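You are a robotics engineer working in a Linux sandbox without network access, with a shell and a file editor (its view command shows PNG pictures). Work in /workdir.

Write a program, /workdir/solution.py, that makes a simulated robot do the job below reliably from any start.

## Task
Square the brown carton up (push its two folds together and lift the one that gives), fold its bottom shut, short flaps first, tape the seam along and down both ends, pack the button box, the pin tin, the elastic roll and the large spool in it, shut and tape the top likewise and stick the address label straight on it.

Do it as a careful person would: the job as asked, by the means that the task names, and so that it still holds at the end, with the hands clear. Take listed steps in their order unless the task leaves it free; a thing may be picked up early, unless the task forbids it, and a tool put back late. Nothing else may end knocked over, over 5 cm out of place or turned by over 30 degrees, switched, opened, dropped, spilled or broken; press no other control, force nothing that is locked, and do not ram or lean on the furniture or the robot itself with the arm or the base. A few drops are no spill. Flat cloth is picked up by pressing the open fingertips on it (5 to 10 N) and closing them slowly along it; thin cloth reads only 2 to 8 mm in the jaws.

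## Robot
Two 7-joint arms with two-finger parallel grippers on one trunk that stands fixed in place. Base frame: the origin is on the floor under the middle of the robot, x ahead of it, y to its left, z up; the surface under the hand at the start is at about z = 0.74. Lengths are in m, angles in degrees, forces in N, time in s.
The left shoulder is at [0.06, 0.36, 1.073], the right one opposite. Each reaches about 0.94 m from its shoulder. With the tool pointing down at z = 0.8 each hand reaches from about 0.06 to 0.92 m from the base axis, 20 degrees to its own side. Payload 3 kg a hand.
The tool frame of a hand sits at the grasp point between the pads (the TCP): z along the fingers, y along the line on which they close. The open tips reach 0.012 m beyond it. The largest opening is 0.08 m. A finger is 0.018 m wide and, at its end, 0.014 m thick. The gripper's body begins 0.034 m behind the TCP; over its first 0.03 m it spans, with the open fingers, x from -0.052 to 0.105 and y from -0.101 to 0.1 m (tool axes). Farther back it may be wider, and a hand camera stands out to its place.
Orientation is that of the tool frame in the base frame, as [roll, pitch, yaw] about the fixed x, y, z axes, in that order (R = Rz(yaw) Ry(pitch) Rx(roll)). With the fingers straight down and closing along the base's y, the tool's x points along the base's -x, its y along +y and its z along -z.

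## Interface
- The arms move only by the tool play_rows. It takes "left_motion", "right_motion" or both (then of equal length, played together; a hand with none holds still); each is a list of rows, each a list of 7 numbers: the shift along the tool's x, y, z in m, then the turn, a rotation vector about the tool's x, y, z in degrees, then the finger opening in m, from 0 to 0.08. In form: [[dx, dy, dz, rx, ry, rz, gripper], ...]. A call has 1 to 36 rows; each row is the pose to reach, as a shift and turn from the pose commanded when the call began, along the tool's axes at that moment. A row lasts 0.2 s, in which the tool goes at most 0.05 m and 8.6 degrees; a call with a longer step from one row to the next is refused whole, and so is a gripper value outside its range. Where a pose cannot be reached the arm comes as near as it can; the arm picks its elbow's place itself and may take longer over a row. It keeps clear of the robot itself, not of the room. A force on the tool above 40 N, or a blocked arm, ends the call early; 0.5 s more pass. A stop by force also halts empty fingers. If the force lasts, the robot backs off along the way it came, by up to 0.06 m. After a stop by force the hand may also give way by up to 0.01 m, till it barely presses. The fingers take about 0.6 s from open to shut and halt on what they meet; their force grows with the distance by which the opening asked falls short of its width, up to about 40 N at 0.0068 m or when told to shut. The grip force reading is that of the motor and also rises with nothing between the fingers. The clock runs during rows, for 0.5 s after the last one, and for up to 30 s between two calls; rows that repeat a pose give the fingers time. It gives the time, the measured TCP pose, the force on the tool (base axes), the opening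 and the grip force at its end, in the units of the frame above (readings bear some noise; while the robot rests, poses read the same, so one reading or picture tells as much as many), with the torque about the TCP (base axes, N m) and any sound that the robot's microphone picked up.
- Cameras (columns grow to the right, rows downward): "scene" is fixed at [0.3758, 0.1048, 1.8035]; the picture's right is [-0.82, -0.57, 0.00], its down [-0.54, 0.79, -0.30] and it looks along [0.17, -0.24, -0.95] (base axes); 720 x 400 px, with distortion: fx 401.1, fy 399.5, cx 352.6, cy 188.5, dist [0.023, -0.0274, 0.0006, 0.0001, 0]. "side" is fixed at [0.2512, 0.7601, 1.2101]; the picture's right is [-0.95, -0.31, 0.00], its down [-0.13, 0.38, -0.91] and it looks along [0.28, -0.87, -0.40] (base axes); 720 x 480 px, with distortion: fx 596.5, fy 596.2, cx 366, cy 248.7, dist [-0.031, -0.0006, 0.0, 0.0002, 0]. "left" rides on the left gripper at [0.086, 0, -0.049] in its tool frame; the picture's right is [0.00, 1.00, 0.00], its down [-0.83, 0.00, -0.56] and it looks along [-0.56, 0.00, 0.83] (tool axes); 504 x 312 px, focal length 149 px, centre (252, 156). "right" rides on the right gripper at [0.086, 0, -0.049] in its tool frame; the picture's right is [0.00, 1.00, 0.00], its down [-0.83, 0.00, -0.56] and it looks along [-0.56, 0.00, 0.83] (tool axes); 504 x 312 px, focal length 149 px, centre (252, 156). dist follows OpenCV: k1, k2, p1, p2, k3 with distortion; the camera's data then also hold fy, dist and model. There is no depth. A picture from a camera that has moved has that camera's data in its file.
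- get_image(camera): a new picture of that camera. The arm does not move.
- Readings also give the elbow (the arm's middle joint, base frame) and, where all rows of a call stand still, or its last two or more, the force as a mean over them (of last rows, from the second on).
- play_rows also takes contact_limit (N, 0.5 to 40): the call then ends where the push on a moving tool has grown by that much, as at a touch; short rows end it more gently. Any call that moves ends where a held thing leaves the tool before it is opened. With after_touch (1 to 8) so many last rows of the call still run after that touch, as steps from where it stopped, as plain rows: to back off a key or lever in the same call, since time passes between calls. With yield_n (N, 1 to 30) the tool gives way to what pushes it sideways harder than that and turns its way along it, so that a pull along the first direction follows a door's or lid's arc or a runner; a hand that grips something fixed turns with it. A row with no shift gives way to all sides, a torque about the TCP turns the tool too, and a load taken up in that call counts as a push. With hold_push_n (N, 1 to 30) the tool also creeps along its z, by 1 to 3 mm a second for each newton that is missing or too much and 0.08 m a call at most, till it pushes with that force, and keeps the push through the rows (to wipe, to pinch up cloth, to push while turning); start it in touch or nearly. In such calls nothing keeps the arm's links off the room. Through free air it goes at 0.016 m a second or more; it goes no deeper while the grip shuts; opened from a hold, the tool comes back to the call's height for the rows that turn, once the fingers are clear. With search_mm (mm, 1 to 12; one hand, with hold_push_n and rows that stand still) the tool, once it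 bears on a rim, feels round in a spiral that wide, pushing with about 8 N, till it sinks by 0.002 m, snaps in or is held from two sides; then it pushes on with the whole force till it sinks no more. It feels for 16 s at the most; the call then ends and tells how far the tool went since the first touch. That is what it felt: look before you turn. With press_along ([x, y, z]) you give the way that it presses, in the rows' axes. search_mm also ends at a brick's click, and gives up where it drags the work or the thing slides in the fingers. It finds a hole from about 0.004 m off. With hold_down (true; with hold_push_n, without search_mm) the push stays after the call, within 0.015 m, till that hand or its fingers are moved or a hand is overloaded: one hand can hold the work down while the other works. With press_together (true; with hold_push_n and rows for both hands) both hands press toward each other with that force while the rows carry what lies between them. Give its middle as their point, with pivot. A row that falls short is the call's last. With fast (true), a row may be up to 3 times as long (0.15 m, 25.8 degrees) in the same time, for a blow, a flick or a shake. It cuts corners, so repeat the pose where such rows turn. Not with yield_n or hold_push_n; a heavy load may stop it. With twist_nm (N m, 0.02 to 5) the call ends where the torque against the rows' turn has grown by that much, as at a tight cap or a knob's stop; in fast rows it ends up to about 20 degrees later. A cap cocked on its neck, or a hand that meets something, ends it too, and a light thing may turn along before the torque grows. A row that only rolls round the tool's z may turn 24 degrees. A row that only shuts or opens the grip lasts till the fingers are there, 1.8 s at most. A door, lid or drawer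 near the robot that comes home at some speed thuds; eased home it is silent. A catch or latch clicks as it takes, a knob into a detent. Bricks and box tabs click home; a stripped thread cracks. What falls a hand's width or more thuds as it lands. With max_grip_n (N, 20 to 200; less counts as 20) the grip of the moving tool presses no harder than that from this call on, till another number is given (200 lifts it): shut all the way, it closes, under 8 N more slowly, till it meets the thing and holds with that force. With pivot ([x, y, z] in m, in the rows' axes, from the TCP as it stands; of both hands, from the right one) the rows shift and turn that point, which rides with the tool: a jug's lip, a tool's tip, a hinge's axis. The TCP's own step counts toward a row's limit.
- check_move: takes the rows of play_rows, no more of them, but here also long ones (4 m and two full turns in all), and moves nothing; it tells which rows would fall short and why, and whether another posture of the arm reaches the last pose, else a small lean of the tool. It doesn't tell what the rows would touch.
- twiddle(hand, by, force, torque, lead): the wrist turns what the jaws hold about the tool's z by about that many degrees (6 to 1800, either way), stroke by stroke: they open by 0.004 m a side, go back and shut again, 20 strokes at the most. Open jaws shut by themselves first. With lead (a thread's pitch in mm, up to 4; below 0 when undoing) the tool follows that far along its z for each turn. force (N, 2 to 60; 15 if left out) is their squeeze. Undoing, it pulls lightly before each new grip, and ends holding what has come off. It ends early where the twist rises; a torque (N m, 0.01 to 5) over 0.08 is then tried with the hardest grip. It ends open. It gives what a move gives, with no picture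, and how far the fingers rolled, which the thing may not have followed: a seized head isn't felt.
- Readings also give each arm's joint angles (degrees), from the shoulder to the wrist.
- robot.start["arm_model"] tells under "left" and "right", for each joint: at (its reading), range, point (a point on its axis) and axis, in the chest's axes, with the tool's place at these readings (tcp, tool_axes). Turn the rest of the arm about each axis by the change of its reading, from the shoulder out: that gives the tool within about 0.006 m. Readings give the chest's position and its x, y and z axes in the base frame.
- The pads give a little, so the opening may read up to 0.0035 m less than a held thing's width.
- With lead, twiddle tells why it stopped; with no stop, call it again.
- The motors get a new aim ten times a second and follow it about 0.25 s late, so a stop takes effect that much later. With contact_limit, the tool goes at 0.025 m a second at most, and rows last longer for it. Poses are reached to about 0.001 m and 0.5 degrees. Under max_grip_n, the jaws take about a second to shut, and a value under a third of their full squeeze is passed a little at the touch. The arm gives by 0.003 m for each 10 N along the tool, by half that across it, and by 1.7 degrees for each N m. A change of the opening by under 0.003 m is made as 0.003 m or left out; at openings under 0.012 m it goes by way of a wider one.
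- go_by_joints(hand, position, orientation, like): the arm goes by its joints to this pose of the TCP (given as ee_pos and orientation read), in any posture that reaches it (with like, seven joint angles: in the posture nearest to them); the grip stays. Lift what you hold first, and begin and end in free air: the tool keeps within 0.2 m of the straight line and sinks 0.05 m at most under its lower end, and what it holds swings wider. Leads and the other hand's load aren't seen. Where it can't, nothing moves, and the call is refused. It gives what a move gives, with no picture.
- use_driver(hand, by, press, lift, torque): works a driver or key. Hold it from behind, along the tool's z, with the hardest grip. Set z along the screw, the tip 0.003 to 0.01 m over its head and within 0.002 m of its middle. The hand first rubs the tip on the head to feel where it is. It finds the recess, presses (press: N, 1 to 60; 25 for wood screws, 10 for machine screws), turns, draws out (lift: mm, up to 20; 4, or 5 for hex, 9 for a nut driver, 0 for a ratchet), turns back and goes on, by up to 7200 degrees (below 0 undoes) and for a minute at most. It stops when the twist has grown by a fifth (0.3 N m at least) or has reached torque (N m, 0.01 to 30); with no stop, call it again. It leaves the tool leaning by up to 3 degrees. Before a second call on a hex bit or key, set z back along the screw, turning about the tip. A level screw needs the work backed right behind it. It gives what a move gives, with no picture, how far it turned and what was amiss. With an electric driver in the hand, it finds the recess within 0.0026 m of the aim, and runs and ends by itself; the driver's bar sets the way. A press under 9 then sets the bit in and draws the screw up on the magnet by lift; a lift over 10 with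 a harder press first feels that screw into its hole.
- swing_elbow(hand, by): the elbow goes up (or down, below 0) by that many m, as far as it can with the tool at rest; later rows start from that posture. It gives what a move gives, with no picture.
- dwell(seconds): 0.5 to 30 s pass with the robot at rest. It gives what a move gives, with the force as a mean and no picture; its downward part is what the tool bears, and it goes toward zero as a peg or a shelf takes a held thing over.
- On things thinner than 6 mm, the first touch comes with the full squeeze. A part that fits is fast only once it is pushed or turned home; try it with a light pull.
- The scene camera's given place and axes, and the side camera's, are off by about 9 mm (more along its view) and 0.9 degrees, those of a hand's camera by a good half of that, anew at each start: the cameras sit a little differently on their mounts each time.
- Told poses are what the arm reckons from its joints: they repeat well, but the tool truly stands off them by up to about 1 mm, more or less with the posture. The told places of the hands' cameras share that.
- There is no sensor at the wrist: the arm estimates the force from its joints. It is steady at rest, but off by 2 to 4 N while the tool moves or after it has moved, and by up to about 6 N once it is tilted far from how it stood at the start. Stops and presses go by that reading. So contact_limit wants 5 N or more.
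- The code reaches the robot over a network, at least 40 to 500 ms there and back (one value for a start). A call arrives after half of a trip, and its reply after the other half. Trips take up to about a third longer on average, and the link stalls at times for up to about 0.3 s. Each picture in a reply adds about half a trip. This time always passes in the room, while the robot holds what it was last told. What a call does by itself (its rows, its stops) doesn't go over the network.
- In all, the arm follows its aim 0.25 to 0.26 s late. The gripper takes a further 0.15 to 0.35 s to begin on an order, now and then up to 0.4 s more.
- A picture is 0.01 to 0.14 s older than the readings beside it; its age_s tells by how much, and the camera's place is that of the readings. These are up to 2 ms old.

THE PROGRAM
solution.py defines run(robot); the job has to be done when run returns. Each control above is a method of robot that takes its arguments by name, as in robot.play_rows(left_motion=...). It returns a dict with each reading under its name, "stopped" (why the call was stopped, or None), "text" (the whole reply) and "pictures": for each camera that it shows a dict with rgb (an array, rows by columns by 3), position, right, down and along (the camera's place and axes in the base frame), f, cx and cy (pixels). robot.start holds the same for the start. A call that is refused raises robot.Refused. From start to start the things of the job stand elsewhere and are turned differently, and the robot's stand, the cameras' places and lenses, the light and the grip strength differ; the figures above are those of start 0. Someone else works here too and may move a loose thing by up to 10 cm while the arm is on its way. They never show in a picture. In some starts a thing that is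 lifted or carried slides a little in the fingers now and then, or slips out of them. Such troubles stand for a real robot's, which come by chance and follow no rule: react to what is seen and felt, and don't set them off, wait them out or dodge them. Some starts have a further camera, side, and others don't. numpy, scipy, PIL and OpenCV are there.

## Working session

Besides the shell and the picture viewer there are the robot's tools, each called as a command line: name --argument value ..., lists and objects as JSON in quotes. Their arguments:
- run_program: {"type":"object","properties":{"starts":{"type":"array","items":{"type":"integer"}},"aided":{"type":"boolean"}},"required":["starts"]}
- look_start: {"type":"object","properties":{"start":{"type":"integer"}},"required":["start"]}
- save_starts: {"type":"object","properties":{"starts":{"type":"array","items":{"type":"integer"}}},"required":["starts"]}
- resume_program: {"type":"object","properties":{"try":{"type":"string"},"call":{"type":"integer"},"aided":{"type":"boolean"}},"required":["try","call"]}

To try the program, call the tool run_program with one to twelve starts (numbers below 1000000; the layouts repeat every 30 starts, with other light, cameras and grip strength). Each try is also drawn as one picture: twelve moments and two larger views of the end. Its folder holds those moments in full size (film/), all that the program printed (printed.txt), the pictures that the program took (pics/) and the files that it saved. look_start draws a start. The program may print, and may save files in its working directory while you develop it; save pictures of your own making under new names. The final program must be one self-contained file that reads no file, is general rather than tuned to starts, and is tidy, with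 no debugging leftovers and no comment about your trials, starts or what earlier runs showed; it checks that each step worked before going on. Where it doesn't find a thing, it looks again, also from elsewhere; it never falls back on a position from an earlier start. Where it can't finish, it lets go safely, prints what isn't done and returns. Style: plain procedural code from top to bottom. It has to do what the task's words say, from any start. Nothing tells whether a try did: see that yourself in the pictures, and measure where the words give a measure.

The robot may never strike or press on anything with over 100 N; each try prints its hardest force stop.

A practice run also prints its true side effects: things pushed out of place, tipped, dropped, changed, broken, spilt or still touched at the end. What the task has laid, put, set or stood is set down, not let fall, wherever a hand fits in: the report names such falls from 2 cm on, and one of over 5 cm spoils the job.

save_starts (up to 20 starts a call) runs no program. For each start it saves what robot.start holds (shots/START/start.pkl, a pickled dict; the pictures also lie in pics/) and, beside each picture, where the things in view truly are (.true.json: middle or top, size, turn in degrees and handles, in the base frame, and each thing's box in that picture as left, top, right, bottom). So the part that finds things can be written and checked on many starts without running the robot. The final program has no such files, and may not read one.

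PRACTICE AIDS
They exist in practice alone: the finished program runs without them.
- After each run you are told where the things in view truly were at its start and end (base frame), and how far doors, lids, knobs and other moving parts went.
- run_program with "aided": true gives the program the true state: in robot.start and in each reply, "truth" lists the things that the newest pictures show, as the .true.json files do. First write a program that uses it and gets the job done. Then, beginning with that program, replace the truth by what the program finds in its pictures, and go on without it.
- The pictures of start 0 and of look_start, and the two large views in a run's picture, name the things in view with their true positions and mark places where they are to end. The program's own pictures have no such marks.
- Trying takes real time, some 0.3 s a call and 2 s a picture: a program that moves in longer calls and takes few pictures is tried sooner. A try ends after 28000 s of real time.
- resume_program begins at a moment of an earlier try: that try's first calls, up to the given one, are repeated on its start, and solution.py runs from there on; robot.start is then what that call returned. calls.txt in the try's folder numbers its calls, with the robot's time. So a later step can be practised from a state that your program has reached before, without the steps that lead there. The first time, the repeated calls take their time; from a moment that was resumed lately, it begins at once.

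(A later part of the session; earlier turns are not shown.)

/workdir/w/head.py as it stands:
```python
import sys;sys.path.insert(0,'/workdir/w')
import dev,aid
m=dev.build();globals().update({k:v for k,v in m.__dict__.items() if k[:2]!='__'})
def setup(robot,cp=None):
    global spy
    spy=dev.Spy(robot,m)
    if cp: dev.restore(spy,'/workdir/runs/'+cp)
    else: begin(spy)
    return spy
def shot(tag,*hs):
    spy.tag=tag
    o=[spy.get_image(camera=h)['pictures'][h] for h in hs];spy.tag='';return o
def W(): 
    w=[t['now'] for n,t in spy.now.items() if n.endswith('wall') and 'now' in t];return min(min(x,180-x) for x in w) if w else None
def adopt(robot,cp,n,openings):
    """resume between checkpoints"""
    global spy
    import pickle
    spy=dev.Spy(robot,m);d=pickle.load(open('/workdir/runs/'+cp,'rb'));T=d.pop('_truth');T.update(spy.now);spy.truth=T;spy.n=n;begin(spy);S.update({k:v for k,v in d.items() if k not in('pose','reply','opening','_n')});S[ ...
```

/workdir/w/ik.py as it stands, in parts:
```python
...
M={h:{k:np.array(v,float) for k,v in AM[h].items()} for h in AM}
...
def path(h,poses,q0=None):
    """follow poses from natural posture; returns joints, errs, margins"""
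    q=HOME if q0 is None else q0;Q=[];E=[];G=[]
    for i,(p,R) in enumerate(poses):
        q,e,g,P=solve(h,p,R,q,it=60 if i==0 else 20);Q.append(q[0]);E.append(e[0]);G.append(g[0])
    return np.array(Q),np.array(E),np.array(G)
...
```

```bash
cd /workdir; cat src/50_carton.py src/70_pack.py src/80_label.py
```

```text
# ---------------------------------------------------------------- the carton's shape

def drag_flat():
    """Slides the flat carton to its place, square to the robot, under the open right fingertips."""
    def grip_yaw():
        yaw = np.clip(0, -40 - min(turn(), 0), 120 - max(turn(), 0))
        return yaw + wrap(S["flat carton"][2] - yaw, 90)

    def turn():
        """The hand turns a little further than the carton, which lags behind."""
        wanted = -wrap(S["flat carton"][2] - 20, 180) - 20
        return wanted + np.clip(0.2 * wanted, -3.5, 3.5)

    S["flat carton"] = S["carton"]
    close_in("right", "flat carton", lambda name, rise: (at(S[name], TABLE + rise), down(grip_yaw())),
             (0.16, 0.035), "left")
    middle, goal, start_yaw = S["flat carton"], S["flat spot"], grip_yaw()
    go("right", at(middle, TABLE + 0.035), down(start_yaw), step=0.02)
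    touch("right", -0.022 * Z)
    low = place_of("right")[2] - 0.004
    go("right", at(middle, low), step=0.002, hold=1)
    move(right=[(at(middle + (goal - middle) * min(1, 1.4 * s) + 0.022 * np.sin(np.pi * s) * X, low),
                 down(start_yaw + turn() * s)) for s in np.linspace(0, 1, 11)[1:]], step=0.015, turn=4, hold=1)
    shift("right", 0.03 * Z, step=0.01)
    S["carton"] = goal


def square_up(opened):
    """Pushes the two folds together, lifts the right one and bends the tube over so that it stays square."""
    x, fold = S["carton"][0], S["carton"][1] + 0.102 + 0.069 * np.cos(np.radians(opened))
    room = float(np.clip(fold - (S["left limit"] - 0.155), 0, 0.12))

    def stop(y, lean, z):
        R = rot(X, -lean) @ down(-90)
        tip = vec(x, y, TABLE + z + 0.0012 + 0.018 * np.sin(np.radians(lean)))
        return tip - R @ vec(-0.009, 0, TIP), R, 0.0

    def lifter(y, a, more=0.0, press=1.0):
        wall = rot(X, -a) @ -Y
        corner = vec(x, y - 0.202, TABLE + CARD) + 0.14 * wall
        squeeze = np.interp(a, (0, 5, 10, 17, 30, 45, 78, 100),
                            (0.012, 0.025 + more, 0.026 + more, 0.0205, 0.006, 0.003, 0.002, 0))
        load = np.interp(a, (55, 75, 105, 130), (0, 0.0045, 0.005, 0.002))
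        R = rot(X, -np.interp(a, (32, 72), (8, 45))) @ down(90)
        contact = vec(-0.009, 0, TIP - np.interp(a, (0, 10, 45), (0.002, 0.0055, 0.012)))
        return corner + press * (squeeze * Y - load * wall) - R @ contact, R, 0.0

    def both_at(a, more=0.0, gap=0.0):
        y = fold - room * np.interp(a, (max(opened, 36), max(opened, 36) + 16), (0, 1))
        lean, z = np.interp(a, (50, 64, 78), (0, 27, 29)), np.interp(a, (24, 34, 64, 78), (0, 0.003, 0.003, 0.007))
        return {"left": stop(y + 0.45 * gap, lean, z), "right": lifter(y - gap, a, more)}

    first = max(opened - 8, 0)
    clear = both_at(first, gap=0.026)
    above = [{hand: (p + rise * Z, R, 0.0) for hand, (p, R, _) in clear.items()} for rise in (0.2, 0.03, 0.004)]
    both(above[:2])
    for more in (0.0, 0.003, 0.005, None):
        both(above[2:], step=0.008)
        both([clear], step=0.001)
        if more is None:
            raise Trouble("the carton's folds do not give")
        both([both_at(first)], step=0.004, hold=1)
        if opened:
            break
        if not both([both_at(a, more) for a in np.arange(1, 31, 1.5)], hold=2, may_stop=True):
            if force("left")[1] - force("right")[1] < 32:
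                break
            both([both_at(a) for a in (25, 20, 15, 10, 5, 0)])
    both([both_at(a) for a in np.arange(first or 32, 79, 2)], step=0.009, turn=4, hold=1, may_stop=True)
    fold -= room
    press = np.interp(force("right")[2], (17, 33), (1, 0.4))
    both([{"left": stop(fold + np.interp(a, (80, 96), (0, 0.018)), 29, 0.007), "right": lifter(fold, a, press=press)}
          for a in range(80, 97, 2)], step=0.009, turn=4, hold=1, may_stop=True)
    for waypoint in (stop(fold + 0.04, 29, 0.02), stop(fold + 0.07, 27, 0.12), stop(fold + 0.16, 0, 0.3)):
        move(left=waypoint, step=0.03, may_stop=True)
    move(right=[lifter(fold, a, press=press) for a in range(98, 135, 3)], hold=12, may_stop=True)
    move(right=[lifter(fold, a, press=-0.5) for a in range(126, 81, -4)]
         + [(lifter(fold, 82)[0] + vec(0, -0.02, 0.05), None)])
    S["carton"] = vec(x, fold - 0.11, 0)


def wall_hold(middle, yaw, reach, roll, offset):
    """Both hands' fingertips on two opposite walls, which face left and right of the heading yaw."""
    across = heading(yaw + 90)
    up = rot(across, roll) @ Z
    poses = {}
    for hand in HANDS:
        outward = SIDE[hand] * across
        R = frame(-outward * np.cos(np.radians(14)) - up * np.sin(np.radians(14)), up)
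        poses[hand] = (middle + offset + outward * reach - R @ vec(0.009, 0, TIP), R, 0.03)
    return poses


def tip_over(half_width, grip, roll, heights):
    """Lifts the carton between both hands and turns it a quarter forwards.

    grip is where the fingertips lie, ahead of and above the walls' middle; heights are those of
    that middle over the table before, during and after the turn.
    """
    def pose(p, height, heading_now, angle, gap):
        offset = rot(Z, heading_now) @ rot(Y, angle) @ vec(grip[0], 0, grip[1])
        return wall_hold(at(p, TABLE + height), heading_now, half_width + gap, roll + angle, offset)

    middle, yaw, goal, goal_yaw = S["carton"], S["carton"][2], S["spot"], 0
    before, during, after = heights
    squeeze = -0.005
    above = pose(middle, before + 0.17, yaw, 0, 0.05)
    both([{hand: (above[hand][0], rot(X, -SIDE[hand] * 50) @ down(0), 0.03) for hand in HANDS}]
         * bool(turn_of("left")[2, 2] < -0.8) + [above, pose(middle, before + 0.03, yaw, 0, 0.025)])
    both([pose(middle, before, yaw, 0, 0.012)], step=0.02)
    both([pose(middle, before, yaw, 0, squeeze)], step=0.004, hold=1)
    S["lifted"] = True
    both([pose(middle, before + 0.01, yaw, 0, squeeze)], step=0.005)
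    both([pose(middle, during, yaw, 0, squeeze)]
         + [pose(middle + (goal - middle) * s, during, yaw + (goal_yaw - yaw) * s, 90 * s, squeeze)
            for s in np.linspace(0, 1, 16)[1:]]
         + [pose(goal, after + 0.008, goal_yaw, 90, squeeze)], step=0.02)
    both([pose(goal, after - 0.001, goal_yaw, 90, squeeze)], step=0.003, hold=1)
    S["lifted"] = False
    both([pose(goal, after - 0.001, goal_yaw, 90, 0.012)], step=0.004)
    both([pose(goal, after + 0.02, goal_yaw, 90, 0.025), pose(goal, after + 0.14, goal_yaw, 90, 0.05)], may_stop=True)
    S["carton"] = goal


def on_flap(hinge, outward, angle, radius, R, gap=0.0, opening=0.0):
    """The leading fingertip on the outer face of a flap that is turned in by angle, radius from its hinge."""
    s, c = np.sin(np.radians(angle)), np.cos(np.radians(angle))
    along, normal = Z * c - outward * s, outward * c + Z * s
    corners = fingertips(R, opening)
    leading = corners.mean(0) - np.sign(R[:, 1] @ outward) * opening / 2 * R[:, 1]
    return (hinge + along * (radius - leading @ along)
            + normal * (CARD / 2 + gap - (corners @ normal).min()), R, opening)


def fold_short_flaps(height):
    """Folds in the two short flaps, on the left and the right, together, so that the carton stays put."""
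    middle, yaw, hinge_height = S["carton"], S["carton"][2] - 90, TABLE + height - 0.004

    def pose(angle, gap=0.0, rise=0.0):
        poses = {}
        for hand in HANDS:
            outward = SIDE[hand] * heading(yaw + 90)
            R = rot(heading(yaw), -SIDE[hand] * 48) @ down(yaw)
            poses[hand] = on_flap(at(middle, hinge_height + rise) + outward * HALF_LONG, outward, angle, 0.045, R, gap)
        return poses

    both([pose(0, 0.04, 0.09), pose(0, 0.02)])
    both([pose(a) for a in np.linspace(0, 105, 16)], step=0.007, hold=5)
    both([pose(a) for a in np.linspace(105, 40, 7)] + [pose(30, 0.02, 0.03), pose(0, 0.04, 0.09)], step=0.02)


# Where the left hand holds the long flaps down: along and across the seam, and how it points.
ON_SEAM, BESIDE_SEAM = (-0.062, 0, -47, 40), (0.0, 0.055, -90, 35)


def holding_pose(height, along, across, direction, slope, rise):
    """The left fingertips, spread, on the carton's top; direction and slope tell how the hand points."""
    R = aim(S["carton"][2] + direction, slope)
    p = placed(vec(along, across, height + CARD / 2 + rise), S["carton"])
    return p - lowest_point(R, 0.06), R, 0.06


def on_long_flap(hand, height, angle, gap=0.0, rise=0.0):
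    yaw = S["carton"][2]
    R = rot(heading(yaw), -SIDE[hand] * 55) @ down(yaw - SIDE[hand] * 90)
    hinge = placed(vec(0.025, SIDE[hand] * HALF_SHORT, height + rise), S["carton"])
    return on_flap(hinge, SIDE[hand] * heading(yaw + 90), angle, 0.055, R, gap)


def fold_long_flaps(height):
    """Folds in both long flaps together and keeps a hand on each."""
    def poses(*values):
        return {hand: on_long_flap(hand, height, *values) for hand in HANDS}

    for tighter in (0.002, 0.004, None):
        both([poses(0, 0.05, 0.09), poses(0, 0.03)])
        if not both([poses(a) for a in np.linspace(0, 96, 16)], step=0.007, hold=10, may_stop=True):
            return
        if tighter is None:
            raise Trouble("the long flaps jam")
        # A short flap that stands up a little wedges the long ones.
        both([poses(0, 0.03, 0.01), poses(0, 0.05, 0.09)], step=0.02)
        see_carton(carton(height, 0, 85))
        crease_short_flaps(height, tighter)
        see_carton(carton(height, 0, 85))


def shut_long_flaps(height):
    """Folds in both long flaps and leaves the left hand astride the seam, holding them down.

    A finger that slid on a flap would drag the carton, so one finger stays put while the other reaches over the seam.
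    """
    def astride(rise):
        return holding_pose(height, *ON_SEAM, rise)

    def spread(opening):
        p, R, wide = astride(0.002)
        tilted = R @ rot(Z, -6)
        return p - (wide / 2 + 0.007) * R[:, 1] + (opening / 2 + 0.007) * tilted[:, 1], tilted, opening

    def sweep(angle, gap=0.0, rise=0.0):
        hinge = placed(vec(-0.042, HALF_SHORT, height + rise), S["carton"])
        return on_flap(hinge, heading(S["carton"][2] + 90), angle, 0.051, spread(0)[1], gap)

    for _ in range(3):
        fold_long_flaps(height)
        move(left=[on_long_flap("left", height, a) for a in (80, 60, 40, 20)]
             + [on_long_flap("left", height, 0, 0.05, 0.1)], step=0.02)
        reach("left", *sweep(0, 0.04, 0.1)[:2], (41, 34, -2, 111, 126, 19, -2))
        move(left=[sweep(10, 0.02, 0.02), sweep(20, 0.005)])
        move(left=[sweep(a) for a in range(25, 90, 8)] + [spread(0.0)]
             + [spread(opening) for opening in np.linspace(0.012, 0.06, 13)] + [astride(0.002), astride(-0.01)],
             step=0.007, hold=1)
        move(right=[on_long_flap("right", height, 90, 0.02), on_long_flap("right", height, 0, 0.05, 0.1)], step=0.02)
        see_held_carton(height)
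        if np.linalg.norm(astride(-0.01)[0] - place_of("left")) < 0.02:
            return
        see_carton(carton(height, 25, 85))
    raise Trouble("the left fingers do not come to lie on both long flaps")


def crease_short_flaps(height, tighter=0.0):
    """Bends each short flap far in, between the right fingers astride its wall, so that it stays down."""
    middle, yaw, hinge_height = S["carton"], wrap(S["carton"][2] - 140, 180) + 50, TABLE + height - 0.004
    across, R = heading(yaw + 90), down(yaw)
    go("right", at(middle - 0.036 * heading(yaw), hinge_height + 0.12), R, 0.042)
    for side in (1, -1):
        wall = middle + side * HALF_LONG * across - 0.036 * heading(yaw)
        astride, low = wall - side * 0.011 * across, hinge_height - 0.014
        go("right", at(astride, hinge_height + 0.065), R, 0.042)
        go("right", at(astride, low + 0.016), step=0.012)
        go("right", at(astride, low), step=0.005, hold=1)
        for inward, opening in ((0.013, 0.03), (0.007 - tighter / 2, 0.018 - tighter)):
            go("right", at(wall - side * inward * across, low), opening=opening, hold=3, may_stop=True)
        wait(1.5)
        go("right", at(astride, low), opening=0.042, hold=3)
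        go("right", at(astride, hinge_height + 0.065), step=0.02)


def swing_round(height, goal, way=Y):
    """Turns and slides the standing carton by its upright flap on the side way."""
    def pose(share, rise):
        now = S["carton"] + (goal - S["carton"]) * share
        grip = way * (HALF_LONG, HALF_SHORT, 0) + (height + FLAP - 0.014 + rise) * Z
        return placed(grip, now), down(now[2] + 90 * abs(way[0]))

    go("right", *pose(0, 0.06), 0.05)
    go("right", *pose(0, 0), step=0.02)
    go("right", opening=0.0, hold=4)
    if not 0.001 < width("right") < 0.008:       # the flap is not between the fingers
        goal = S["carton"]
    move(right=[pose(s, 0.001) for s in np.linspace(0, 1, 16)] + [pose(1, 0)], step=0.012, hold=2)
    go("right", opening=0.04, hold=3)
    go("right", *pose(1, 0.06))
    S["carton"] = goal
# ---------------------------------------------------------------- packing

RIM = TABLE + UPRIGHT

# Each item's width in the jaws, its height, where it is gripped (behind its middle and below its top),
# the grip's pose in the carton, and the item's colour with the least share of the floor that it covers.
PACKING = {"button box": (0.048, 0.024, (0.012, 0.001), vec(0.046, 0.012, 0), ("blue", 0.03)),
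           "pin tin": (0.044, 0.02, (0.012, 0.0005), vec(-0.046, 0.014, -180), ("yellow", 0.01)),
           "elastic roll": (0.054, 0.024, (0, 0.001), vec(-0.002, -0.022, -45), ("grey", 0.03)),
           "large spool": (0.04, 0.056, (0, 0.006), vec(-0.002, 0.029, -45), ("grey", 0.03)),
           "fallen spool": (0.056, 0.04, (0, 0.008), vec(0.003, 0.012, 0), ("grey", 0.03))}


def spread_long_flaps():
    """Bends both long flaps far out and down, so that they stay level and a hand can come down to the rim."""
    middle, yaw = S["carton"], S["carton"][2]

    def pose(angle, gap=0.0, rise=0.0):
        poses = {}
        for hand in HANDS:
            outward = SIDE[hand] * heading(yaw + 90)
            R = rot(heading(yaw), -SIDE[hand] * 15) @ down(yaw - SIDE[hand] * 90)
            poses[hand] = on_flap(at(middle, RIM + rise) + outward * HALF_SHORT, -outward, angle, 0.052, R, gap)
        return poses

    both([pose(0, -0.05, 0.12), pose(0, 0.012, 0.04)])
    both([pose(0, 0.012)], step=0.015)
    both([pose(a) for a in np.linspace(0, 156, 24)], step=0.008, hold=15)
    both([pose(a) for a in np.linspace(156, 80, 10)] + [pose(80, 0.02, 0.1)], step=0.02)


def raise_long_flap(side, lying):
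    """Stands a long flap up again from the angle at which it lies, turning it between the right fingers."""
    hinge, yaw = placed(vec(0.03, side * (HALF_SHORT - 0.004), UPRIGHT), S["carton"]), S["carton"][2]

    def way(angle):
        return rot(heading(yaw), side * angle) @ Z

    def gap(angle, lean):
        return 0.025 * np.tan(np.radians(lean - angle))

    def pose(angle, lean, depth):
        """The flap's edge on the outer finger, depth from its tip; angle and lean count inwards from the upright."""
        p = hinge + FLAP * way(angle) + (TIP - depth) * way(lean) + gap(angle, lean) / 2 * way(lean + 90)
        return p, rot(heading(yaw), side * lean) @ down(yaw)

    lean = np.clip(lying + 55, -38, 0)
    over = pose(lying, lean, -0.1)
    move(right=[(at(over[0], 1.0), None, 0.066), over, pose(lying, lean, -0.015)])
    go("right", *pose(lying, lean, 0.026), step=0.012)
    go("right", opening=min(gap(lying, lean) + CARD, 0.066), hold=2)
    move(right=[pose(lean - np.degrees(np.arctan((g - CARD) / 0.025)), lean, 0.023) + (g,)
                for g in np.arange(0.013, min(gap(lying, lean), 0.064), 0.004)[::-1]], step=0.003)
    go("right", *pose(lean, lean, 0.021), 0.0, step=0.004, hold=3)
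    if 0.001 < width("right") < 0.008:
        move(right=[pose(a, a, 0.021) for a in np.linspace(lean, 28, 7)[1:]], turn=5, hold=20, may_stop=True)
        move(right=[pose(a, a, 0.021) for a in (15, 0, -12)])
        lean = -12
    go("right", opening=0.04, hold=2)
    go("right", *pose(lean, lean, -0.08))


def clearance(p, R, opening, points):
    """How far the fingers, the body and the camera of a hand stay from these points."""
    q = (points - p) @ R
    q[:, 1] = abs(q[:, 1])
    parts = (((0, opening / 2 + 0.01, -0.012), (0.01, 0.01, 0.024)), ((-0.012, 0, -0.066), (0.04, 0.1, 0.03)),
             ((0.07, 0, -0.066), (0.04, 0.022, 0.03)))
    return min((abs(q - middle) - half).max(1).min() for middle, half in parts)


def open_top():
    return placed(grid(HALF_LONG, HALF_SHORT + FLAP, UPRIGHT, 21), S["carton"])


def item_grip(hand, name, rise):
    """The hand rise over its grip on an item, turned, leant and opened so that it clears everything around."""
    size, height, (behind, below) = PACKING[name][:3]
    around = np.vstack([placed(grid(0.07, 0.06, LABEL_HEIGHT, 15) + 0.014 * X, S["label"]), open_top(),
                        *map(outline, S["waiting"])])
    first = wrap(SIDE[hand] * S[name][2] + 45, 180) - 45
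    yaws = (-45, -90, 0, -135, 45) if name in ROUND else [yaw for yaw in (first, first - 180) if yaw < 80]
    grips = [(at(S[name] - behind * heading(yaw), TABLE + BOARD - sunk(name) + height - below),
              rot(heading(yaw), lean) @ down(yaw), size + play)
             for play in (0.02, 0.013, 0.008) for lean in (0, 8, -8) for yaw in SIDE[hand] * np.array(yaws)]
    p, R, opening = max(grips, key=lambda grip: min(0.001, clearance(*grip, around)))
    return p + rise * Z, R, opening


def see_open_carton(hand):
    """Updates the pose of the carton that this hand packs, and leaves it room for that."""
    see_carton(carton(UPRIGHT, -87, 0))
    if hand == "right":
        go("left", ASIDE)


def slide_open_carton(hand, y):
    rest(*HANDS)
    swing_round(UPRIGHT, vec(S["carton"][0], y, S["carton"][2]), -X)
    see_open_carton(hand)


def make_room(hand, name):
    """Slides the carton aside where an item has come to lie too near it for the hand."""
    y = S["carton"][1]
    aside = max(y - 0.09 * np.sign(S[name][1] - y), S["right limit"] + 0.095)
    if clearance(*item_grip(hand, name, 0), open_top()) < -0.004 and abs(aside - y) > 0.02:
        slide_open_carton(hand, aside)


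def grip_item(hand, name):
    """Comes down on an item and grips it lightly. Tells whether it is held; if not, the fingers are clear again."""
    go(hand, *item_grip(hand, name, 0.03), step=0.012, hold=2, may_stop=True)
    if not go(hand, *item_grip(hand, name, 0), step=0.006, hold=1, contact_limit=8, may_stop=True):
        go(hand, opening=0.0, hold=6, max_grip_n=20)
        if abs(width(hand) - PACKING[name][0]) < 0.007:
            S["picked"][hand] = S["pose"][hand]
            return True
        go(hand, opening=item_grip(hand, name, 0)[2], hold=4)
    shift(hand, 0.1 * Z)
    return False


def take_item(hand, name):
    """Finds an item and grips it. Tells as what it was found, or None if the fingers do not get round it."""
    for _ in range(2):
        make_room(hand, name)
        name = close_in(hand, name, lambda name, rise: item_grip(hand, name, rise)[:2], (0.135, 0.045))
        if grip_item(hand, name):
            return name
        see_open_carton(hand)
    return None


def let_into_carton(hand, name):
    """Carries the held item over the carton and lets it in, as low as the hand can go; else it takes it back."""
    size, height, _, goal, _ = PACKING[name]
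    goal, carry = goal * (1, SIDE[hand], SIDE[hand]), RIM + 0.04 + height

    def over_carton(share, z, aside=0.0):
        return at(placed(at(goal * share, 0), S["carton"]) + aside * Y, z), down(S["carton"][2] + goal[2])

    shift(hand, 0.02 * Z, step=0.006)
    move(**{hand: [(at(place_of(hand), carry), None), over_carton(0.7, carry, 0.2), over_carton(0.7, carry)]},
         step=0.025)
    move(**{hand: [over_carton(0.7, RIM + 0.015), over_carton(1, RIM - 0.01)]}, step=0.012)
    for limit in (7, 12):
        go(hand, *over_carton(1, RIM - 0.04), step=0.003, contact_limit=limit, may_stop=True)
        if place_of(hand)[2] < RIM - 0.0325:
            break
    if place_of(hand)[2] - height > TABLE + 0.056:
        move(**{hand: [(at(place_of(hand), carry), None), (at(S["picked"][hand][0], carry), None)]}, step=0.025)
        put_back(hand)
        see_open_carton(hand)
        return False
    del S["picked"][hand]
    go(hand, opening=size + 0.006, hold=4, max_grip_n=200)
    move(**{hand: [over_carton(0.7, RIM + 0.015), over_carton(0.7, RIM + 0.055)]}, step=0.025)
    return True


def colours_in_carton(hand):
    """Looks into the carton from above and tells how much of its floor shows each colour."""
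    over = placed(vec(0.03, 0, 0.26), S["carton"])
    move(**{hand: [(at(place_of(hand), over[2]), None), (over, down(S["carton"][2]), 0.08)]})
    view = look(hand)
    shift(hand, 0.2 * Y)
    floor = project(view, placed(grid(HALF_LONG - 0.006, HALF_SHORT - 0.006, 0.025, 40), S["carton"]))
    return {colour: np.mean(sample(view["maps"][map_of(colour)], floor) > 0) for colour in COLOURS}


def pack(hand, item, before):
    """Puts an item in the carton, or leaves it waiting. Takes and returns the shares of the colours in there."""
    name, (colour, least) = item, PACKING[item][4]
    S["waiting"].remove(item)
    for _ in range(6):
        name = take_item(hand, name)
        if name is None:
            S["waiting"].append(item)
            return before
        try:
            if let_into_carton(hand, name):
                return colours_in_carton(hand)
            continue
        except Lost:
            S["picked"].pop(hand, None)
        S[name] = at(place_of(hand), S[name][2])
        now = colours_in_carton(hand)
        if now[colour] > before.get(colour, 0) + least:
            return now
        name = look_around(hand, name)
    raise Trouble(f"the {name} does not get into the carton")
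# ---------------------------------------------------------------- labelling

LABEL_END = 0.038                # the part of the label that is turned up in the grip
TAKING_POSTURE, LAYING_POSTURE = (20, 30, 10, 120, -115, 36, 45), (56, 38, 0, 98, -80, 40, 32)


def label_hold(bend, yaw):
    """The left fingers over and under the label's end, which is turned up at the point bend."""
    R = aim(yaw, 38) @ rot(Z, -90)
    return bend - (TIP + 0.021) * R[:, 2], R


def take_label():
    """Pinches the end that stands over the feeder's edge and peels the label off."""
    def viewpoint(name, rise):
        return placed(vec(-0.06, 0, rise), S[name]), aim(S[name][2], 72)

    close_in("left", "label", viewpoint, (0.21, 0.15))
    shift("left", 0.05 * Z)
    yaw, along = S["label"][2], heading(S["label"][2])
    bend = placed(vec(LABEL_END - LABEL_LONG / 2, 0, LABEL_HEIGHT), S["label"])
    reach("left", *label_hold(bend - 0.08 * along + 0.1 * Z, yaw), TAKING_POSTURE)
    go("left", *label_hold(bend - 0.04 * along, yaw), 0.058)
    go("left", *label_hold(bend, yaw), step=0.008, hold=1)
    go("left", opening=0.0, hold=5)
    far = bend + (LABEL_LONG - LABEL_END) * along
    move(left=[label_hold(far - rot(heading(yaw + 90), a) @ (far - bend), yaw) for a in (10, 20, 30, 40)]
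         + [label_hold(bend + 0.025 * along + 0.08 * Z, yaw)], step=0.007)
    shift("left", 0.08 * Z - np.clip(place_of("left")[0] - 0.62, 0, 0.12) * X, step=0.02)


def lay_label():
    """Lays the label on lengthwise, far end first, holds that end down, lets go and presses it on all over."""
    middle, yaw, top = S["carton"], S["carton"][2], RIM + 0.0005
    along, across = heading(yaw), heading(yaw + 90)
    far = at(middle, top) + LABEL_LONG / 2 * along

    def hold(angle, rise=0.0):
        return label_hold(far + rise * Z - rot(across, angle) @ along * (LABEL_LONG - LABEL_END - 0.001), yaw)

    def presser(s, height, opening=0.0, lean=0):
        R = rot(across, lean) @ down(yaw + 180)
        return at(middle, top + height) + s * along - lowest_point(R, opening), R, opening

    reach("left", *hold(52, 0.07), LAYING_POSTURE)
    go("left", *hold(52, 0.01), step=0.025)
    move(left=[hold(a) for a in (52, 42, 32, 22, 12, 4)], step=0.006, hold=1)
    reach("right", *presser(0.07, 0.1, 0.0, 15)[:2])
    go("right", *presser(0.04, 0.012, 0.02, 15), step=0.025)
    go("right", *presser(0.04, -0.003, 0.02, 15), step=0.004, hold=1)
    go("left", opening=0.012, hold=4)
    shift("left", -0.025 * along, step=0.004)
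    shift("left", -0.02 * along + 0.025 * Z, step=0.02, may_stop=True)
    shift("left", 0.16 * across + 0.05 * Z, may_stop=True)
    rest("left")
    go("right", *presser(0.04, 0.015, 0.02, 15), step=0.01)
    for opening in (0.0, 0.042):
        for s in np.linspace(0.046, -0.046, 5):
            move(right=[presser(s, height, opening) for height in (0.018, 0.006, 0.002, -0.001, -0.003)],
                 step=0.025, hold=1, may_stop=True)
            go("right", *presser(s, 0.018, opening))
    go("right", *presser(0, 0.12, 0.042))


def label_is_straight(views):
    label = slab(LABEL_LONG / 2, LABEL_SHORT / 2, UPRIGHT + CARD / 2, "white", 0.005), []
    pose, score = fit(views, label, S["carton"], 0.03, 15)
    return score > GOOD and abs(pose[2] - S["carton"][2]) < 6
```

```bash
cd /workdir; ls runs | tail -15; cat w/l2.py | head -40; cat w/ik.py | head -60; cat w/full.py
```

```text
102_start72
102_start77
103_start71
104_start102
104_start103
104_start106
104_start48
104_start59
104_start79
104_start88
104_start90
104_start92
104_start95
104_start97
104_start99
"""l2.py run.start a b [flap names]: compact log"""
import re,sys
s,a,b=sys.argv[1],int(sys.argv[2]),int(sys.argv[3]);keep=sys.argv[4].split(',') if len(sys.argv)>4 else []
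n=0
for l in open(f'/workdir/runs/{s.replace(".","_start")}/log.txt'):
    m=re.match(r'#(\d+)',l)
    if m: n=int(m[1])
    if a<=n<=b:
        l=re.sub(r' j\[[^]]*\]| e[01]\.\d+| t=\d+|; the commanded.*?one|\(the readings.*?\)|the force on the tool passed its limit at','',l.rstrip())
        l=re.sub(r' ([BTW][bflr])=(-?\d+)',lambda x:x[0] if x[1] in keep else '',l)
        l=l.replace('0.','.').replace('[ ','[').replace('  ',' ')
        if 'C' not in keep: l=re.sub(r' C\[[^]]*\] \S+','',l)
        if 'g' not in keep: l=re.sub(r' ~.*','',l)
        print(l[:200])
import numpy as np,pickle
from scipy.spatial.transform import Rotation as Rot
_s=pickle.load(open('/workdir/shots/0/start.pkl','rb'));AM=_s['arm_model'];CH=np.array([0,0,1.073])
M={h:{k:np.array(v,float) for k,v in AM[h].items()} for h in AM}
def _rot(a,t):
    K=np.array([[0,-a[2],a[1]],[a[2],0,-a[0]],[-a[1],a[0],0]])
    return np.eye(3)+np.sin(t)[:,None,None]*K+(1-np.cos(t))[:,None,None]*(K@K)
def fk(h,q):
    """q (N,7) deg -> p,R,points,axes"""
    m=M[h];q=np.atleast_2d(q);N=len(q);R=np.tile(np.eye(3),(N,1,1));t=np.zeros((N,3));P=[];A=[]
    for i in range(7):
        a=m['axis'][i]/np.linalg.norm(m['axis'][i]);p=m['point'][i]
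        P.append(R@p+t+CH);A.append(R@a)
        Ri=_rot(a,np.radians(q[:,i]-m['at'][i]))
        t=t+np.einsum('nij,nj->ni',R,p-Ri@p);R=R@Ri
    return R@m['tcp']+t+CH,R@m['tool_axes'].T,np.stack(P,1),np.stack(A,1)
def solve(h,p,R,q,it=60,bias=0.3):
    m=M[h];lo,hi=m['range'].T;q=np.array(np.atleast_2d(q),float);mid=(lo+hi)/2;half=(hi-lo)/2
    for k in range(it):
        pp,RR,P,A=fk(h,q)
        e=np.c_[p-pp,0.3*Rot.from_matrix(R@RR.transpose(0,2,1)).as_rotvec()]
        J=np.concatenate([np.cross(A,pp[:,None]-P),0.3*A],2).transpose(0,2,1)
        Ji=J.transpose(0,2,1)@np.linalg.inv(J@J.transpose(0,2,1)+1e-4*np.eye(6))
        dq=np.einsum('nij,nj->ni',Ji,e)
        if k<it-8:
            n=-bias*((q-mid)/half)**5;n[:,2]-=bias*0.15*np.radians(q[:,2])
            dq+=n-np.einsum('nij,nj->ni',Ji@J,n)
        dq*=np.minimum(1,0.4/np.abs(dq).max(1,keepdims=True).clip(1e-9))
        q=np.clip(q+np.degrees(dq),lo,hi)
    pp,RR,P,A=fk(h,q)
    err=np.linalg.norm(np.c_[p-pp,0.3*Rot.from_matrix(R@RR.transpose(0,2,1)).as_rotvec()],axis=1)
    return q,err,np.minimum(q-lo,hi-q).min(1),P
HOME=np.array([10,15,0,120,0,45,0.])
def path(h,poses,q0=None):
    """follow poses from natural posture; returns joints, errs, margins"""
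    q=HOME if q0 is None else q0;Q=[];E=[];G=[]
    for i,(p,R) in enumerate(poses):
        q,e,g,P=solve(h,p,R,q,it=60 if i==0 else 20);Q.append(q[0]);E.append(e[0]);G.append(g[0])
    return np.array(Q),np.array(E),np.array(G)
def allsol(h,p,R,n=40,seed=0):
    lo,hi=M[h]['range'].T;rg=np.random.default_rng(seed);q=rg.uniform(lo,hi,(n,7));q[:,:3]=rg.uniform([-60,-30,-60],[60,60,60],(n,3))
    q,e,g,P=solve(h,p,R,q,it=100);ok=e<0.002;o=[]
    for i in np.argsort(-g):
        if ok[i] and all(np.abs(q[i]-x).max()>25 for x,_,_ in o): o.append((q[i],g[i],P[i]))
    return o
"""dev wrapper: runs the steps with logging, checkpoints and vision errors against the truth"""
from head import *
import head,traceback,time,os
TN={'tape gun':'red tape gun','label':'address label','board':'notions board'}
def thing_truth(T,n):
    if n=='fallen spool': n='large spool'
    if n=='flat carton':
        t=T.get('brown carton')
        return t and vec(*(np.array(t['centre'])+0.07*heading(t['yaw']))[:2],t['yaw']+90)
    t=T.get(TN.get(n,n))
    return t and vec(*t['centre'][:2],t['yaw']+90*(n=='label'))
def carton_truth(T,near):
    t=T.get('brown carton')
    if not t: return None
    c=np.array(t['centre'])
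    if c[2]<0.75:
        w=[x['now'] for n,x in T.items() if n.endswith('wall') and 'now' in x];a=min(min(x,180-x) for x in w) if w else 0
        return vec(*(c+0.072*np.cos(np.radians(a))*heading(t['yaw']))[:2],near[2]+wrap(t['yaw']+90-near[2],180))
    d=heading(t['yaw']+90);return vec(*(c+d*0.072*np.sign((at(near,0)-at(c,0))@d))[:2],near[2]+wrap(t['yaw']-near[2],180))
def err(p,t):
    if t is None: return '?'
    d=p-t;return '%.1f,%.1f,%.1f°'%(d[0]*1e3,d[1]*1e3,wrap(d[2],180))
def hook(fix):
    f0=m.fit;a0=m.flap_angles
    def fit(views,thing,pose,span,turn):
        p,s=f0(views,thing,pose,span,turn);n=[k for k,v in m.THINGS.items() if v[0].shape==thing[0].shape and np.allclose(v[0][:,:2],thing[0][:,:2])]
        caller=sys._getframe(1).f_code.co_name
        T=head.spy.truth;t=thing_truth(T,n[0]) if n else carton_truth(T,p)
        dev.log(f'   FIT {n[0] if n else "carton"} {caller} {np.round(p,3)} s={s:.2f} err={err(p,t)}',dev.tline(head.spy))
        if fix and t is not None and not n and caller!='find':
            d=p-t;d[2]=wrap(d[2],180)
            if s<m.GOOD-0.1 or np.hypot(*d[:2])>0.009 or abs(d[2])>5: print('FIXED',head.spy.n,round(s,2),err(p,t));return p-d,1
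        return p,s
    def flap_angles(*a):
        r=a0(*a);dev.log('   FLAPS',r);return r
    def logged(name):
        f=getattr(m,name)
        def g(*a):
            r=f(*a);dev.log('   VAL',name,{k:round(float(r[k]),3) for k in('blue','yellow','grey')} if isinstance(r,dict) else (int(r[0]),int(np.argmax(r[1])),round(float(r[1].max()),2)) if name=='gun_seat' else r);return r
        setattr(m,name,g)
    for n in('gun_seat','colours_in_carton','sits_alike','tape_seam','seam_is_taped'): logged(n)
    m.fit=fit;m.flap_angles=flap_angles
def go_on(robot,cp=None,first=0,last=99,fix=True):
    spy=setup(robot,cp);hook(fix)
    for i,(name,step) in enumerate(m.STEPS):
        if not first<=i<=last: continue
        try: step()
        except (m.Trouble,robot.Refused) as e:
            print('TROUBLE in',name,'call',spy.n,':',str(e)[:200],[f'{f.name}:{f.lineno}' for f in traceback.extract_tb(e.__traceback__)][1:4]);shot('trouble',*HANDS);break
        if i==0: dev.log('   SURVEY edge %.3f '%S['edge'],' | '.join(n+' '+err(S[n],thing_truth(spy.truth,n)) for n in (*m.AREAS,*m.ITEMS)),{k:S[k] for k in('flat spot','spot','tape spot')})
        pickle_cp(spy,i+1)
    print('cps',cps,'t=%.0f'%S['reply']['time'])
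cps={}
def pickle_cp(spy,i):
    import pickle
    pickle.dump({k:v for k,v in S.items() if k!='robot'}|{'_truth':spy.truth,'_n':spy.n},open(f'cp_{i}.pkl','wb'));cps[i]=spy.n;dev.log('=== checkpoint',i,spy.n)
```

```bash
cd /workdir; grep -n "checkpoint" runs/104_start88/log.txt; grep -n "snap\|leant" runs/104_start88/log.txt | cut -c1-260 | head; grep -n "SURVEY" runs/104_start88/log.txt | cut -c1-400; python - <<'E'
import sys;sys.path.insert(0,'w')
import ik
import numpy as np
np.set_printoptions(precision=3,suppress=True)
print(ik.M['right']['point'],ik.M['right']['range'])
E
```

```text
15:=== checkpoint 1 15
47:=== checkpoint 2 48
60:=== checkpoint 3 61
111:=== checkpoint 4 114
228:=== checkpoint 5 227
249:=== checkpoint 6 248
331:=== checkpoint 7 331
364:=== checkpoint 8 365
414:=== checkpoint 9 417
464:=== checkpoint 10 464
139:#141 t=338 tape_seam:1431 R[ 0.244 -0.254 0.952] F[-2 -2 0] w23.4/29 j[-58 -4 32 170 55 100 -75] e1.39 !! the right upper arm leant on something, up to 21 N | heard: snap, rip C[0.522,-0.129,0.861] -168/90 Bb=90 Bf=90 Bl=90 Br=90 Wb=92 Wl=88 Wr=88 ~gun[0.2
155:#157 t=363 cut:1411 R[ 0.345 -0.235 1.019] F[-2 -4 0] w23.0/29 j[-51 -8 34 158 67 107 -17] e1.39 !! heard: snap C[0.535,-0.128,0.861] -164/90 Bb=90 Bf=90 Bl=90 Br=90 Wb=92 Wl=88 Wr=88
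206:#207 t=504 tape_seam:1431 R[ 0.266 -0.27 0.953] F[ 2 -3 1] w23.8/29 j[-71 1 45 164 50 99 -73] e1.39 !! the right upper arm leant on something, up to 11 N C[0.534,-0.128,0.861] -164/90 Bb=90 Bf=90 Bl=90 Br=90 Wb=92 Wl=88 Wr=88 ~gun[0.305,-0.262,0.963]/17/90
214:#215 t=518 cut:1408 R[ 0.353 -0.246 1.021] F[ 0 -5 -1] w22.3/29 j[-66 -5 49 153 62 108 -18] e1.39 !! heard: snap C[0.536,-0.128,0.861] -163/90 Bb=90 Bf=90 Bl=90 Br=90 Wb=92 Wl=88 Wr=88 ~gun[0.39,-0.239,1.003]/18/91
450:#452 t=1088 cut:1408 R[ 0.335 -0.252 0.952] F[ 0 -4 -2] w22.0/29 j[-68 10 49 156 56 93 -23] e1.37 !! heard: snap, rip C[0.522,-0.137,0.792] 15/90 Bf=90 Bl=90 Tb=90 Tf=90 Tl=90 Tr=90 Wl=89 Wr=89 ~box[0.596,-0.179,0.759]/16/0 ~gun[0.371,-0.248,0.937]/14/90 ~
451:#453 t=1091 tape_seam:1438 R[ 0.295 -0.261 1.08 ] F[-2 -4 0] w22.0/28 j[-67 -29 41 161 62 129 -18] e1.38 !! heard: snap C[0.522,-0.137,0.792] 15/90 Bf=90 Bl=90 Tb=90 Tf=90 Tl=90 Tr=90 Wl=89 Wr=89 ~gun[0.332,-0.257,1.066]/14/90
14:   SURVEY edge 0.292  flat carton -0.1,-0.5,-0.2° | tape gun 2.0,3.2,2.4° | label -1.0,1.3,0.4° | board -0.6,-0.2,0.2° | button box -1.1,0.1,0.2° | pin tin -1.2,-0.2,0.3° | elastic roll -1.1,0.4,-0.1° | large spool -0.8,0.3,0.2° {'flat spot': array([ 0.397 , -0.1714,  0.    ]), 'spot': array([ 0.46  , -0.1564,  0.    ]), 'tape spot': array([ 0.5336, -0.2   ,  0.    ])}
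[[ 0.06  -0.36   0.   ]
 [ 0.06  -0.36   0.   ]
 [ 0.075 -0.359  0.316]
 [ 0.157 -0.348  0.312]
 [ 0.536 -0.298  0.222]
 [ 0.536 -0.298  0.222]
 [ 0.623 -0.287  0.115]] [[-164.  164.]
 [ -99.   99.]
 [-164.  164.]
 [   6.  174.]
 [-164.  164.]
 [ -33.  179.]
 [-209.  119.]]
```

```bash
cd /workdir; cat src/30_things.py | sed -n 1,175p
```

```text
# ---------------------------------------------------------------- what the things look like

BOARD, LABEL_HEIGHT = 0.008, 0.075           # over the table
LABEL_LONG, LABEL_SHORT = 0.114, 0.076
HUB = vec(0.035, 0.008, 0)                   # of the gun's roll, from the gun's middle, the roller lying ahead


def grid(half_x, half_y, z, count=4):
    return corners(np.linspace(-half_x, half_x, count), np.linspace(-half_y, half_y, count), (z,))


def rim(half_x, half_y, z, count=5):
    return np.array([p for p in grid(half_x, half_y, z, count) if abs(p[0]) == half_x or abs(p[1]) == half_y])


def sides(low, high):
    """The faces between two rectangles that lie one over the other."""
    return [np.array([low[k - 1], low[k], high[k], high[k - 1]]) for k in range(4)]


def on_face(face):
    shares = (0.08, 0.36, 0.64, 0.92)
    return np.array([face[0] + a * (face[1] - face[0]) + b * (face[3] - face[0]) for a in shares for b in shares])


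def slab(half_x, half_y, z, colour, margin):
    return np.vstack([edges(*rectangle(half_x, half_y, z), closed=True, spacing=(half_x + half_y) / 14),
                      patch(grid(half_x - margin, half_y - margin, z), colour, 30),
                      patch(rim(half_x + margin, half_y + margin, z), colour, -30)])


def block(half_x, half_y, foot, top, colour):
    low, high = rectangle(half_x, half_y, foot), rectangle(half_x, half_y, top)
    model = np.vstack([edges(*high, closed=True), edges(*low, closed=True),
                       patch(grid(half_x - 0.004, half_y - 0.004, top), colour, 40),
                       patch(rim(half_x + 0.005, half_y + 0.005, top), colour, -20),
                       patch(rim(half_x + 0.005, half_y + 0.005, foot), colour, -20)])
    return model, [high] + sides(low, high)


def reel(radius, top):
    return np.vstack([edges(*circle(radius, top), closed=True), patch(circle(radius - 0.005, top, 12), "white", 15),
                      patch(circle(radius + 0.005, top, 12), "white", -15)]), []


def tape_gun():
    handle, roller = vec(-0.087, -0.0172, 0), vec(0.143, -0.051, 0)
    return np.vstack([edges(*(HUB + circle(0.0355, 0.054)), closed=True),
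                      edges(*(handle + rectangle(0.064, 0.0105, 0.037))[[0, 3, 2, 1]], spacing=0.008),
                      patch(HUB + circle(0.028, 0.054, 12), "red", 20),
                      patch(HUB + circle(0.045, 0.054, 12), "amber", 20),
                      patch(handle + grid(0.05, 0.005, 0.037), "red", 20),
                      patch(handle + corners((-0.05, -0.02, 0.01), (-0.035, 0.035), (0.025,)), "red", -10),
                      patch(roller + circle(0.004, 0.054, 4), "dark", 10)]), []


def gun_on_edge(side, pitch, height):
    """The gun standing on an edge, its plate on the left (side is 1) or on the right, its front raised by pitch."""
    def stood(points):
        return (points - 0.029 * Z) @ (rot(Y, -pitch) @ rot(X, 90 * side)).T + height * Z

    def arc(z, spread):
        return stood(HUB + [at(0.054 * heading(side * (90 - pitch) + a), z) for a in np.linspace(-spread, spread, 9)])

    def handle(xs, zs):
        return stood(corners(xs, (-0.0172 + side * 0.006,), zs))

    roll = np.vstack([arc(z, 55) for z in (0.016, 0.03, 0.044)])
    model = np.vstack([edges(*arc(0.054, 70)), edges(*handle((-0.025, -0.15), (0.013, 0.045))[[0, 2, 3, 1]]),
                       patch(handle(np.linspace(-0.14, -0.04, 6), (0.022, 0.036)), "red", 25),
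                       patch(handle((-0.14, -0.1, -0.06), (-0.012, 0.07)), "red", -10),
                       patch(roll, "amber", 25), patch(roll, "red", -10),
                       patch(stood(corners((0.11, 0.135), (-0.05,), (0.02, 0.035, 0.048))), "amber", 20),
                       patch(stood(HUB + circle(0.022, 0.056, 8)), "red", 15),
                       patch(stood(HUB + circle(0.012, 0, 8)), "amber", -15)])
    return model, [stood(HUB + rectangle(0.042, 0.042, z)) for z in (0.004, 0.052)]


def gun_upside_down():
    handle, hub = vec(-0.087, 0.0172, 0), HUB * (1, -1, 0)
    plate = np.array([[-0.038, 0.034, 0.057], [-0.038, -0.021, 0.057], [0.064, -0.024, 0.058], [0.125, 0.04, 0.058]])
    return np.vstack([edges(*plate), edges(*(hub + circle(0.054, 0.054))[15:23]),
                      edges(*(handle - 0.008 * X + rectangle(0.055, 0.0105, 0.035))[[0, 3, 2, 1]], spacing=0.008),
                      patch(0.025 * X + grid(0.04, 0.014, 0.058), "grey", 25),
                      patch(hub + circle(0.045, 0.054)[16:23], "amber", 20),
                      patch(handle - 0.008 * X + grid(0.045, 0.005, 0.037), "red", 25),
                      patch(handle + corners((-0.05, -0.02, 0.01), (-0.035, 0.035), (0.025,)), "red", -10)]), []


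def label_on_feeder():
    feeder = corners(np.linspace(-0.014, 0.066, 4), (0.049, -0.049), (LABEL_HEIGHT,))
    label = slab(LABEL_LONG / 2, LABEL_SHORT / 2, LABEL_HEIGHT, "white", 0.005)
    return np.vstack([label, patch(feeder, "dark", 20)]), []


def board():
    return np.vstack([slab(0.1, 0.085, BOARD, "walnut", 0.007), patch(rim(0.093, 0.078, BOARD, 7), "wood", -15),
                      patch(rim(0.107, 0.092, BOARD, 7), "wood", 15)]), []


def lying_reel(radius, length):
    """A reel on its side, its axis along y."""
    arc = np.array([radius * rot(Y, angle) @ Z for angle in range(-90, 91, 30)]) + (BOARD + radius) * Z
    end, side = length / 2 * Y, (radius - 0.001) * X
    return np.vstack([edges(*(arc + end)), edges(*(arc - end)),
                      *[edges(*(way * side + (BOARD + radius) * Z + np.outer((1, -1), end))) for way in (1, -1)],
                      patch(np.vstack([arc[2:5] + share * end for share in (-0.8, -0.3, 0.3, 0.8)]), "grey", 25),
                      patch(rim(radius + 0.008, length / 2 + 0.009, BOARD + radius), "grey", -25)]), []


def table_edge():
    ys = np.linspace(-0.35, 0.35, 20)
    return np.vstack([edges((0, -0.35, 0), (0, 0.35, 0), spacing=0.01), patch(corners((0.01,), ys, (0,)), "wood", 10),
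                      patch(corners((-0.01,), ys, (0,)), "wood", -10)]), []


def flap(height, way, angle):
    """The face of the flap on the side way of a standing carton, turned in by angle."""
    half = vec(HALF_LONG, HALF_SHORT, 0)
    hinge, side = way * half + (height - 0.004 * abs(way[0])) * Z, np.cross(Z, way) * (half - 0.0055)
    out = FLAP * rot(side, -angle) @ Z
    return np.array([hinge - side, hinge + side, hinge + side + out, hinge - side + out])


def carton(height, long, short):
    """The standing carton, its long and short flaps turned in by these angles; long may be one for each flap."""
    half = HALF_LONG + CARD / 2, HALF_SHORT + CARD / 2
    low, high = rectangle(*half, 0), rectangle(*half, height - 0.004)
    walls = sides(low, high)
    flaps = [flap(height, way, angle) for way, angle in zip((Y, -Y, X, -X), (*np.broadcast_to(long, 2), short, short))]
    parts = [edges(*low, closed=True), patch(rim(half[0] + 0.008, half[1] + 0.008, 0, 7), "card", -60),
             patch(np.vstack([on_face(wall) for wall in walls]), "card", 80)]
    parts += [edges(a, b) for a, b in zip(low, high)]
    if np.min(long) == 90:
        top = height + CARD / 2
        parts += [edges(*rectangle(HALF_LONG - 0.0055, HALF_SHORT, top), closed=True),
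                  edges((0.02 - HALF_LONG, 0, top), (HALF_LONG - 0.01, 0, top)),
                  patch(grid(HALF_LONG - 0.008, HALF_SHORT - 0.008, top), "card", 40)]
    return np.vstack(parts), walls + flaps


def tube(angle):
    """The opened carton lying on a long wall, its open ends ahead and behind, its short walls raised by angle."""
    length, breadth = WALL / 2 + FLAP, HALF_LONG + CARD / 2
    up = rot(X, -angle) @ -Y * (2 * HALF_SHORT + CARD)
    low = rectangle(length, breadth, 0) - up * Y / 2
    high = low + up
    faces = [high, low[[0, 3, 3, 0]] + np.outer((0, 0, 1, 1), up), low[[1, 2, 2, 1]] + np.outer((0, 0, 1, 1), up)]
    parts = [edges(*low, closed=True), edges(*high, closed=True)] + [edges(a, b) for a, b in zip(low, high)]
    parts += [patch(np.vstack([on_face(face) for face in faces]), "card", 100),
              patch(rim(length + 0.01, breadth + 0.01, 0, 7) - up * Y / 2, "card", -60)]
    return np.vstack(parts), faces


THINGS = {"flat carton": (slab(WALL / 2 + FLAP, 0.17, 0.008, "card", 0.008), []),
          "tape gun": tape_gun(),
          "gun, plate on the left": gun_on_edge(1, 6, 0.046),
          "gun, plate on the right": gun_on_edge(-1, 22, 0.049),
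          "gun, upside down": gun_upside_down(),
          "label": label_on_feeder(),
          "board": board(),
          "button box": block(0.035, 0.024, BOARD, BOARD + 0.024, "blue"),
          "pin tin": block(0.03, 0.022, BOARD, BOARD + 0.02, "yellow"),
          "elastic roll": reel(0.027, BOARD + 0.024),
          "large spool": reel(0.02, BOARD + 0.056),
          "fallen spool": lying_reel(0.02, 0.056)}


def find(views, thing, pose, spans):
    """Searches widely by colour alone, then fits the edges. Returns the pose and its score."""
    model, faces = thing
    size = abs(model[:, :2]).max()
    step = 0.004 + size / 20
    pose, _ = search(views, (model[model[:, 6] >= 0], faces), pose, spans, step, np.degrees(step / size))
    return fit(views, thing, pose, 3 * step, min(spans[2], np.degrees(2 * step / size)))
```

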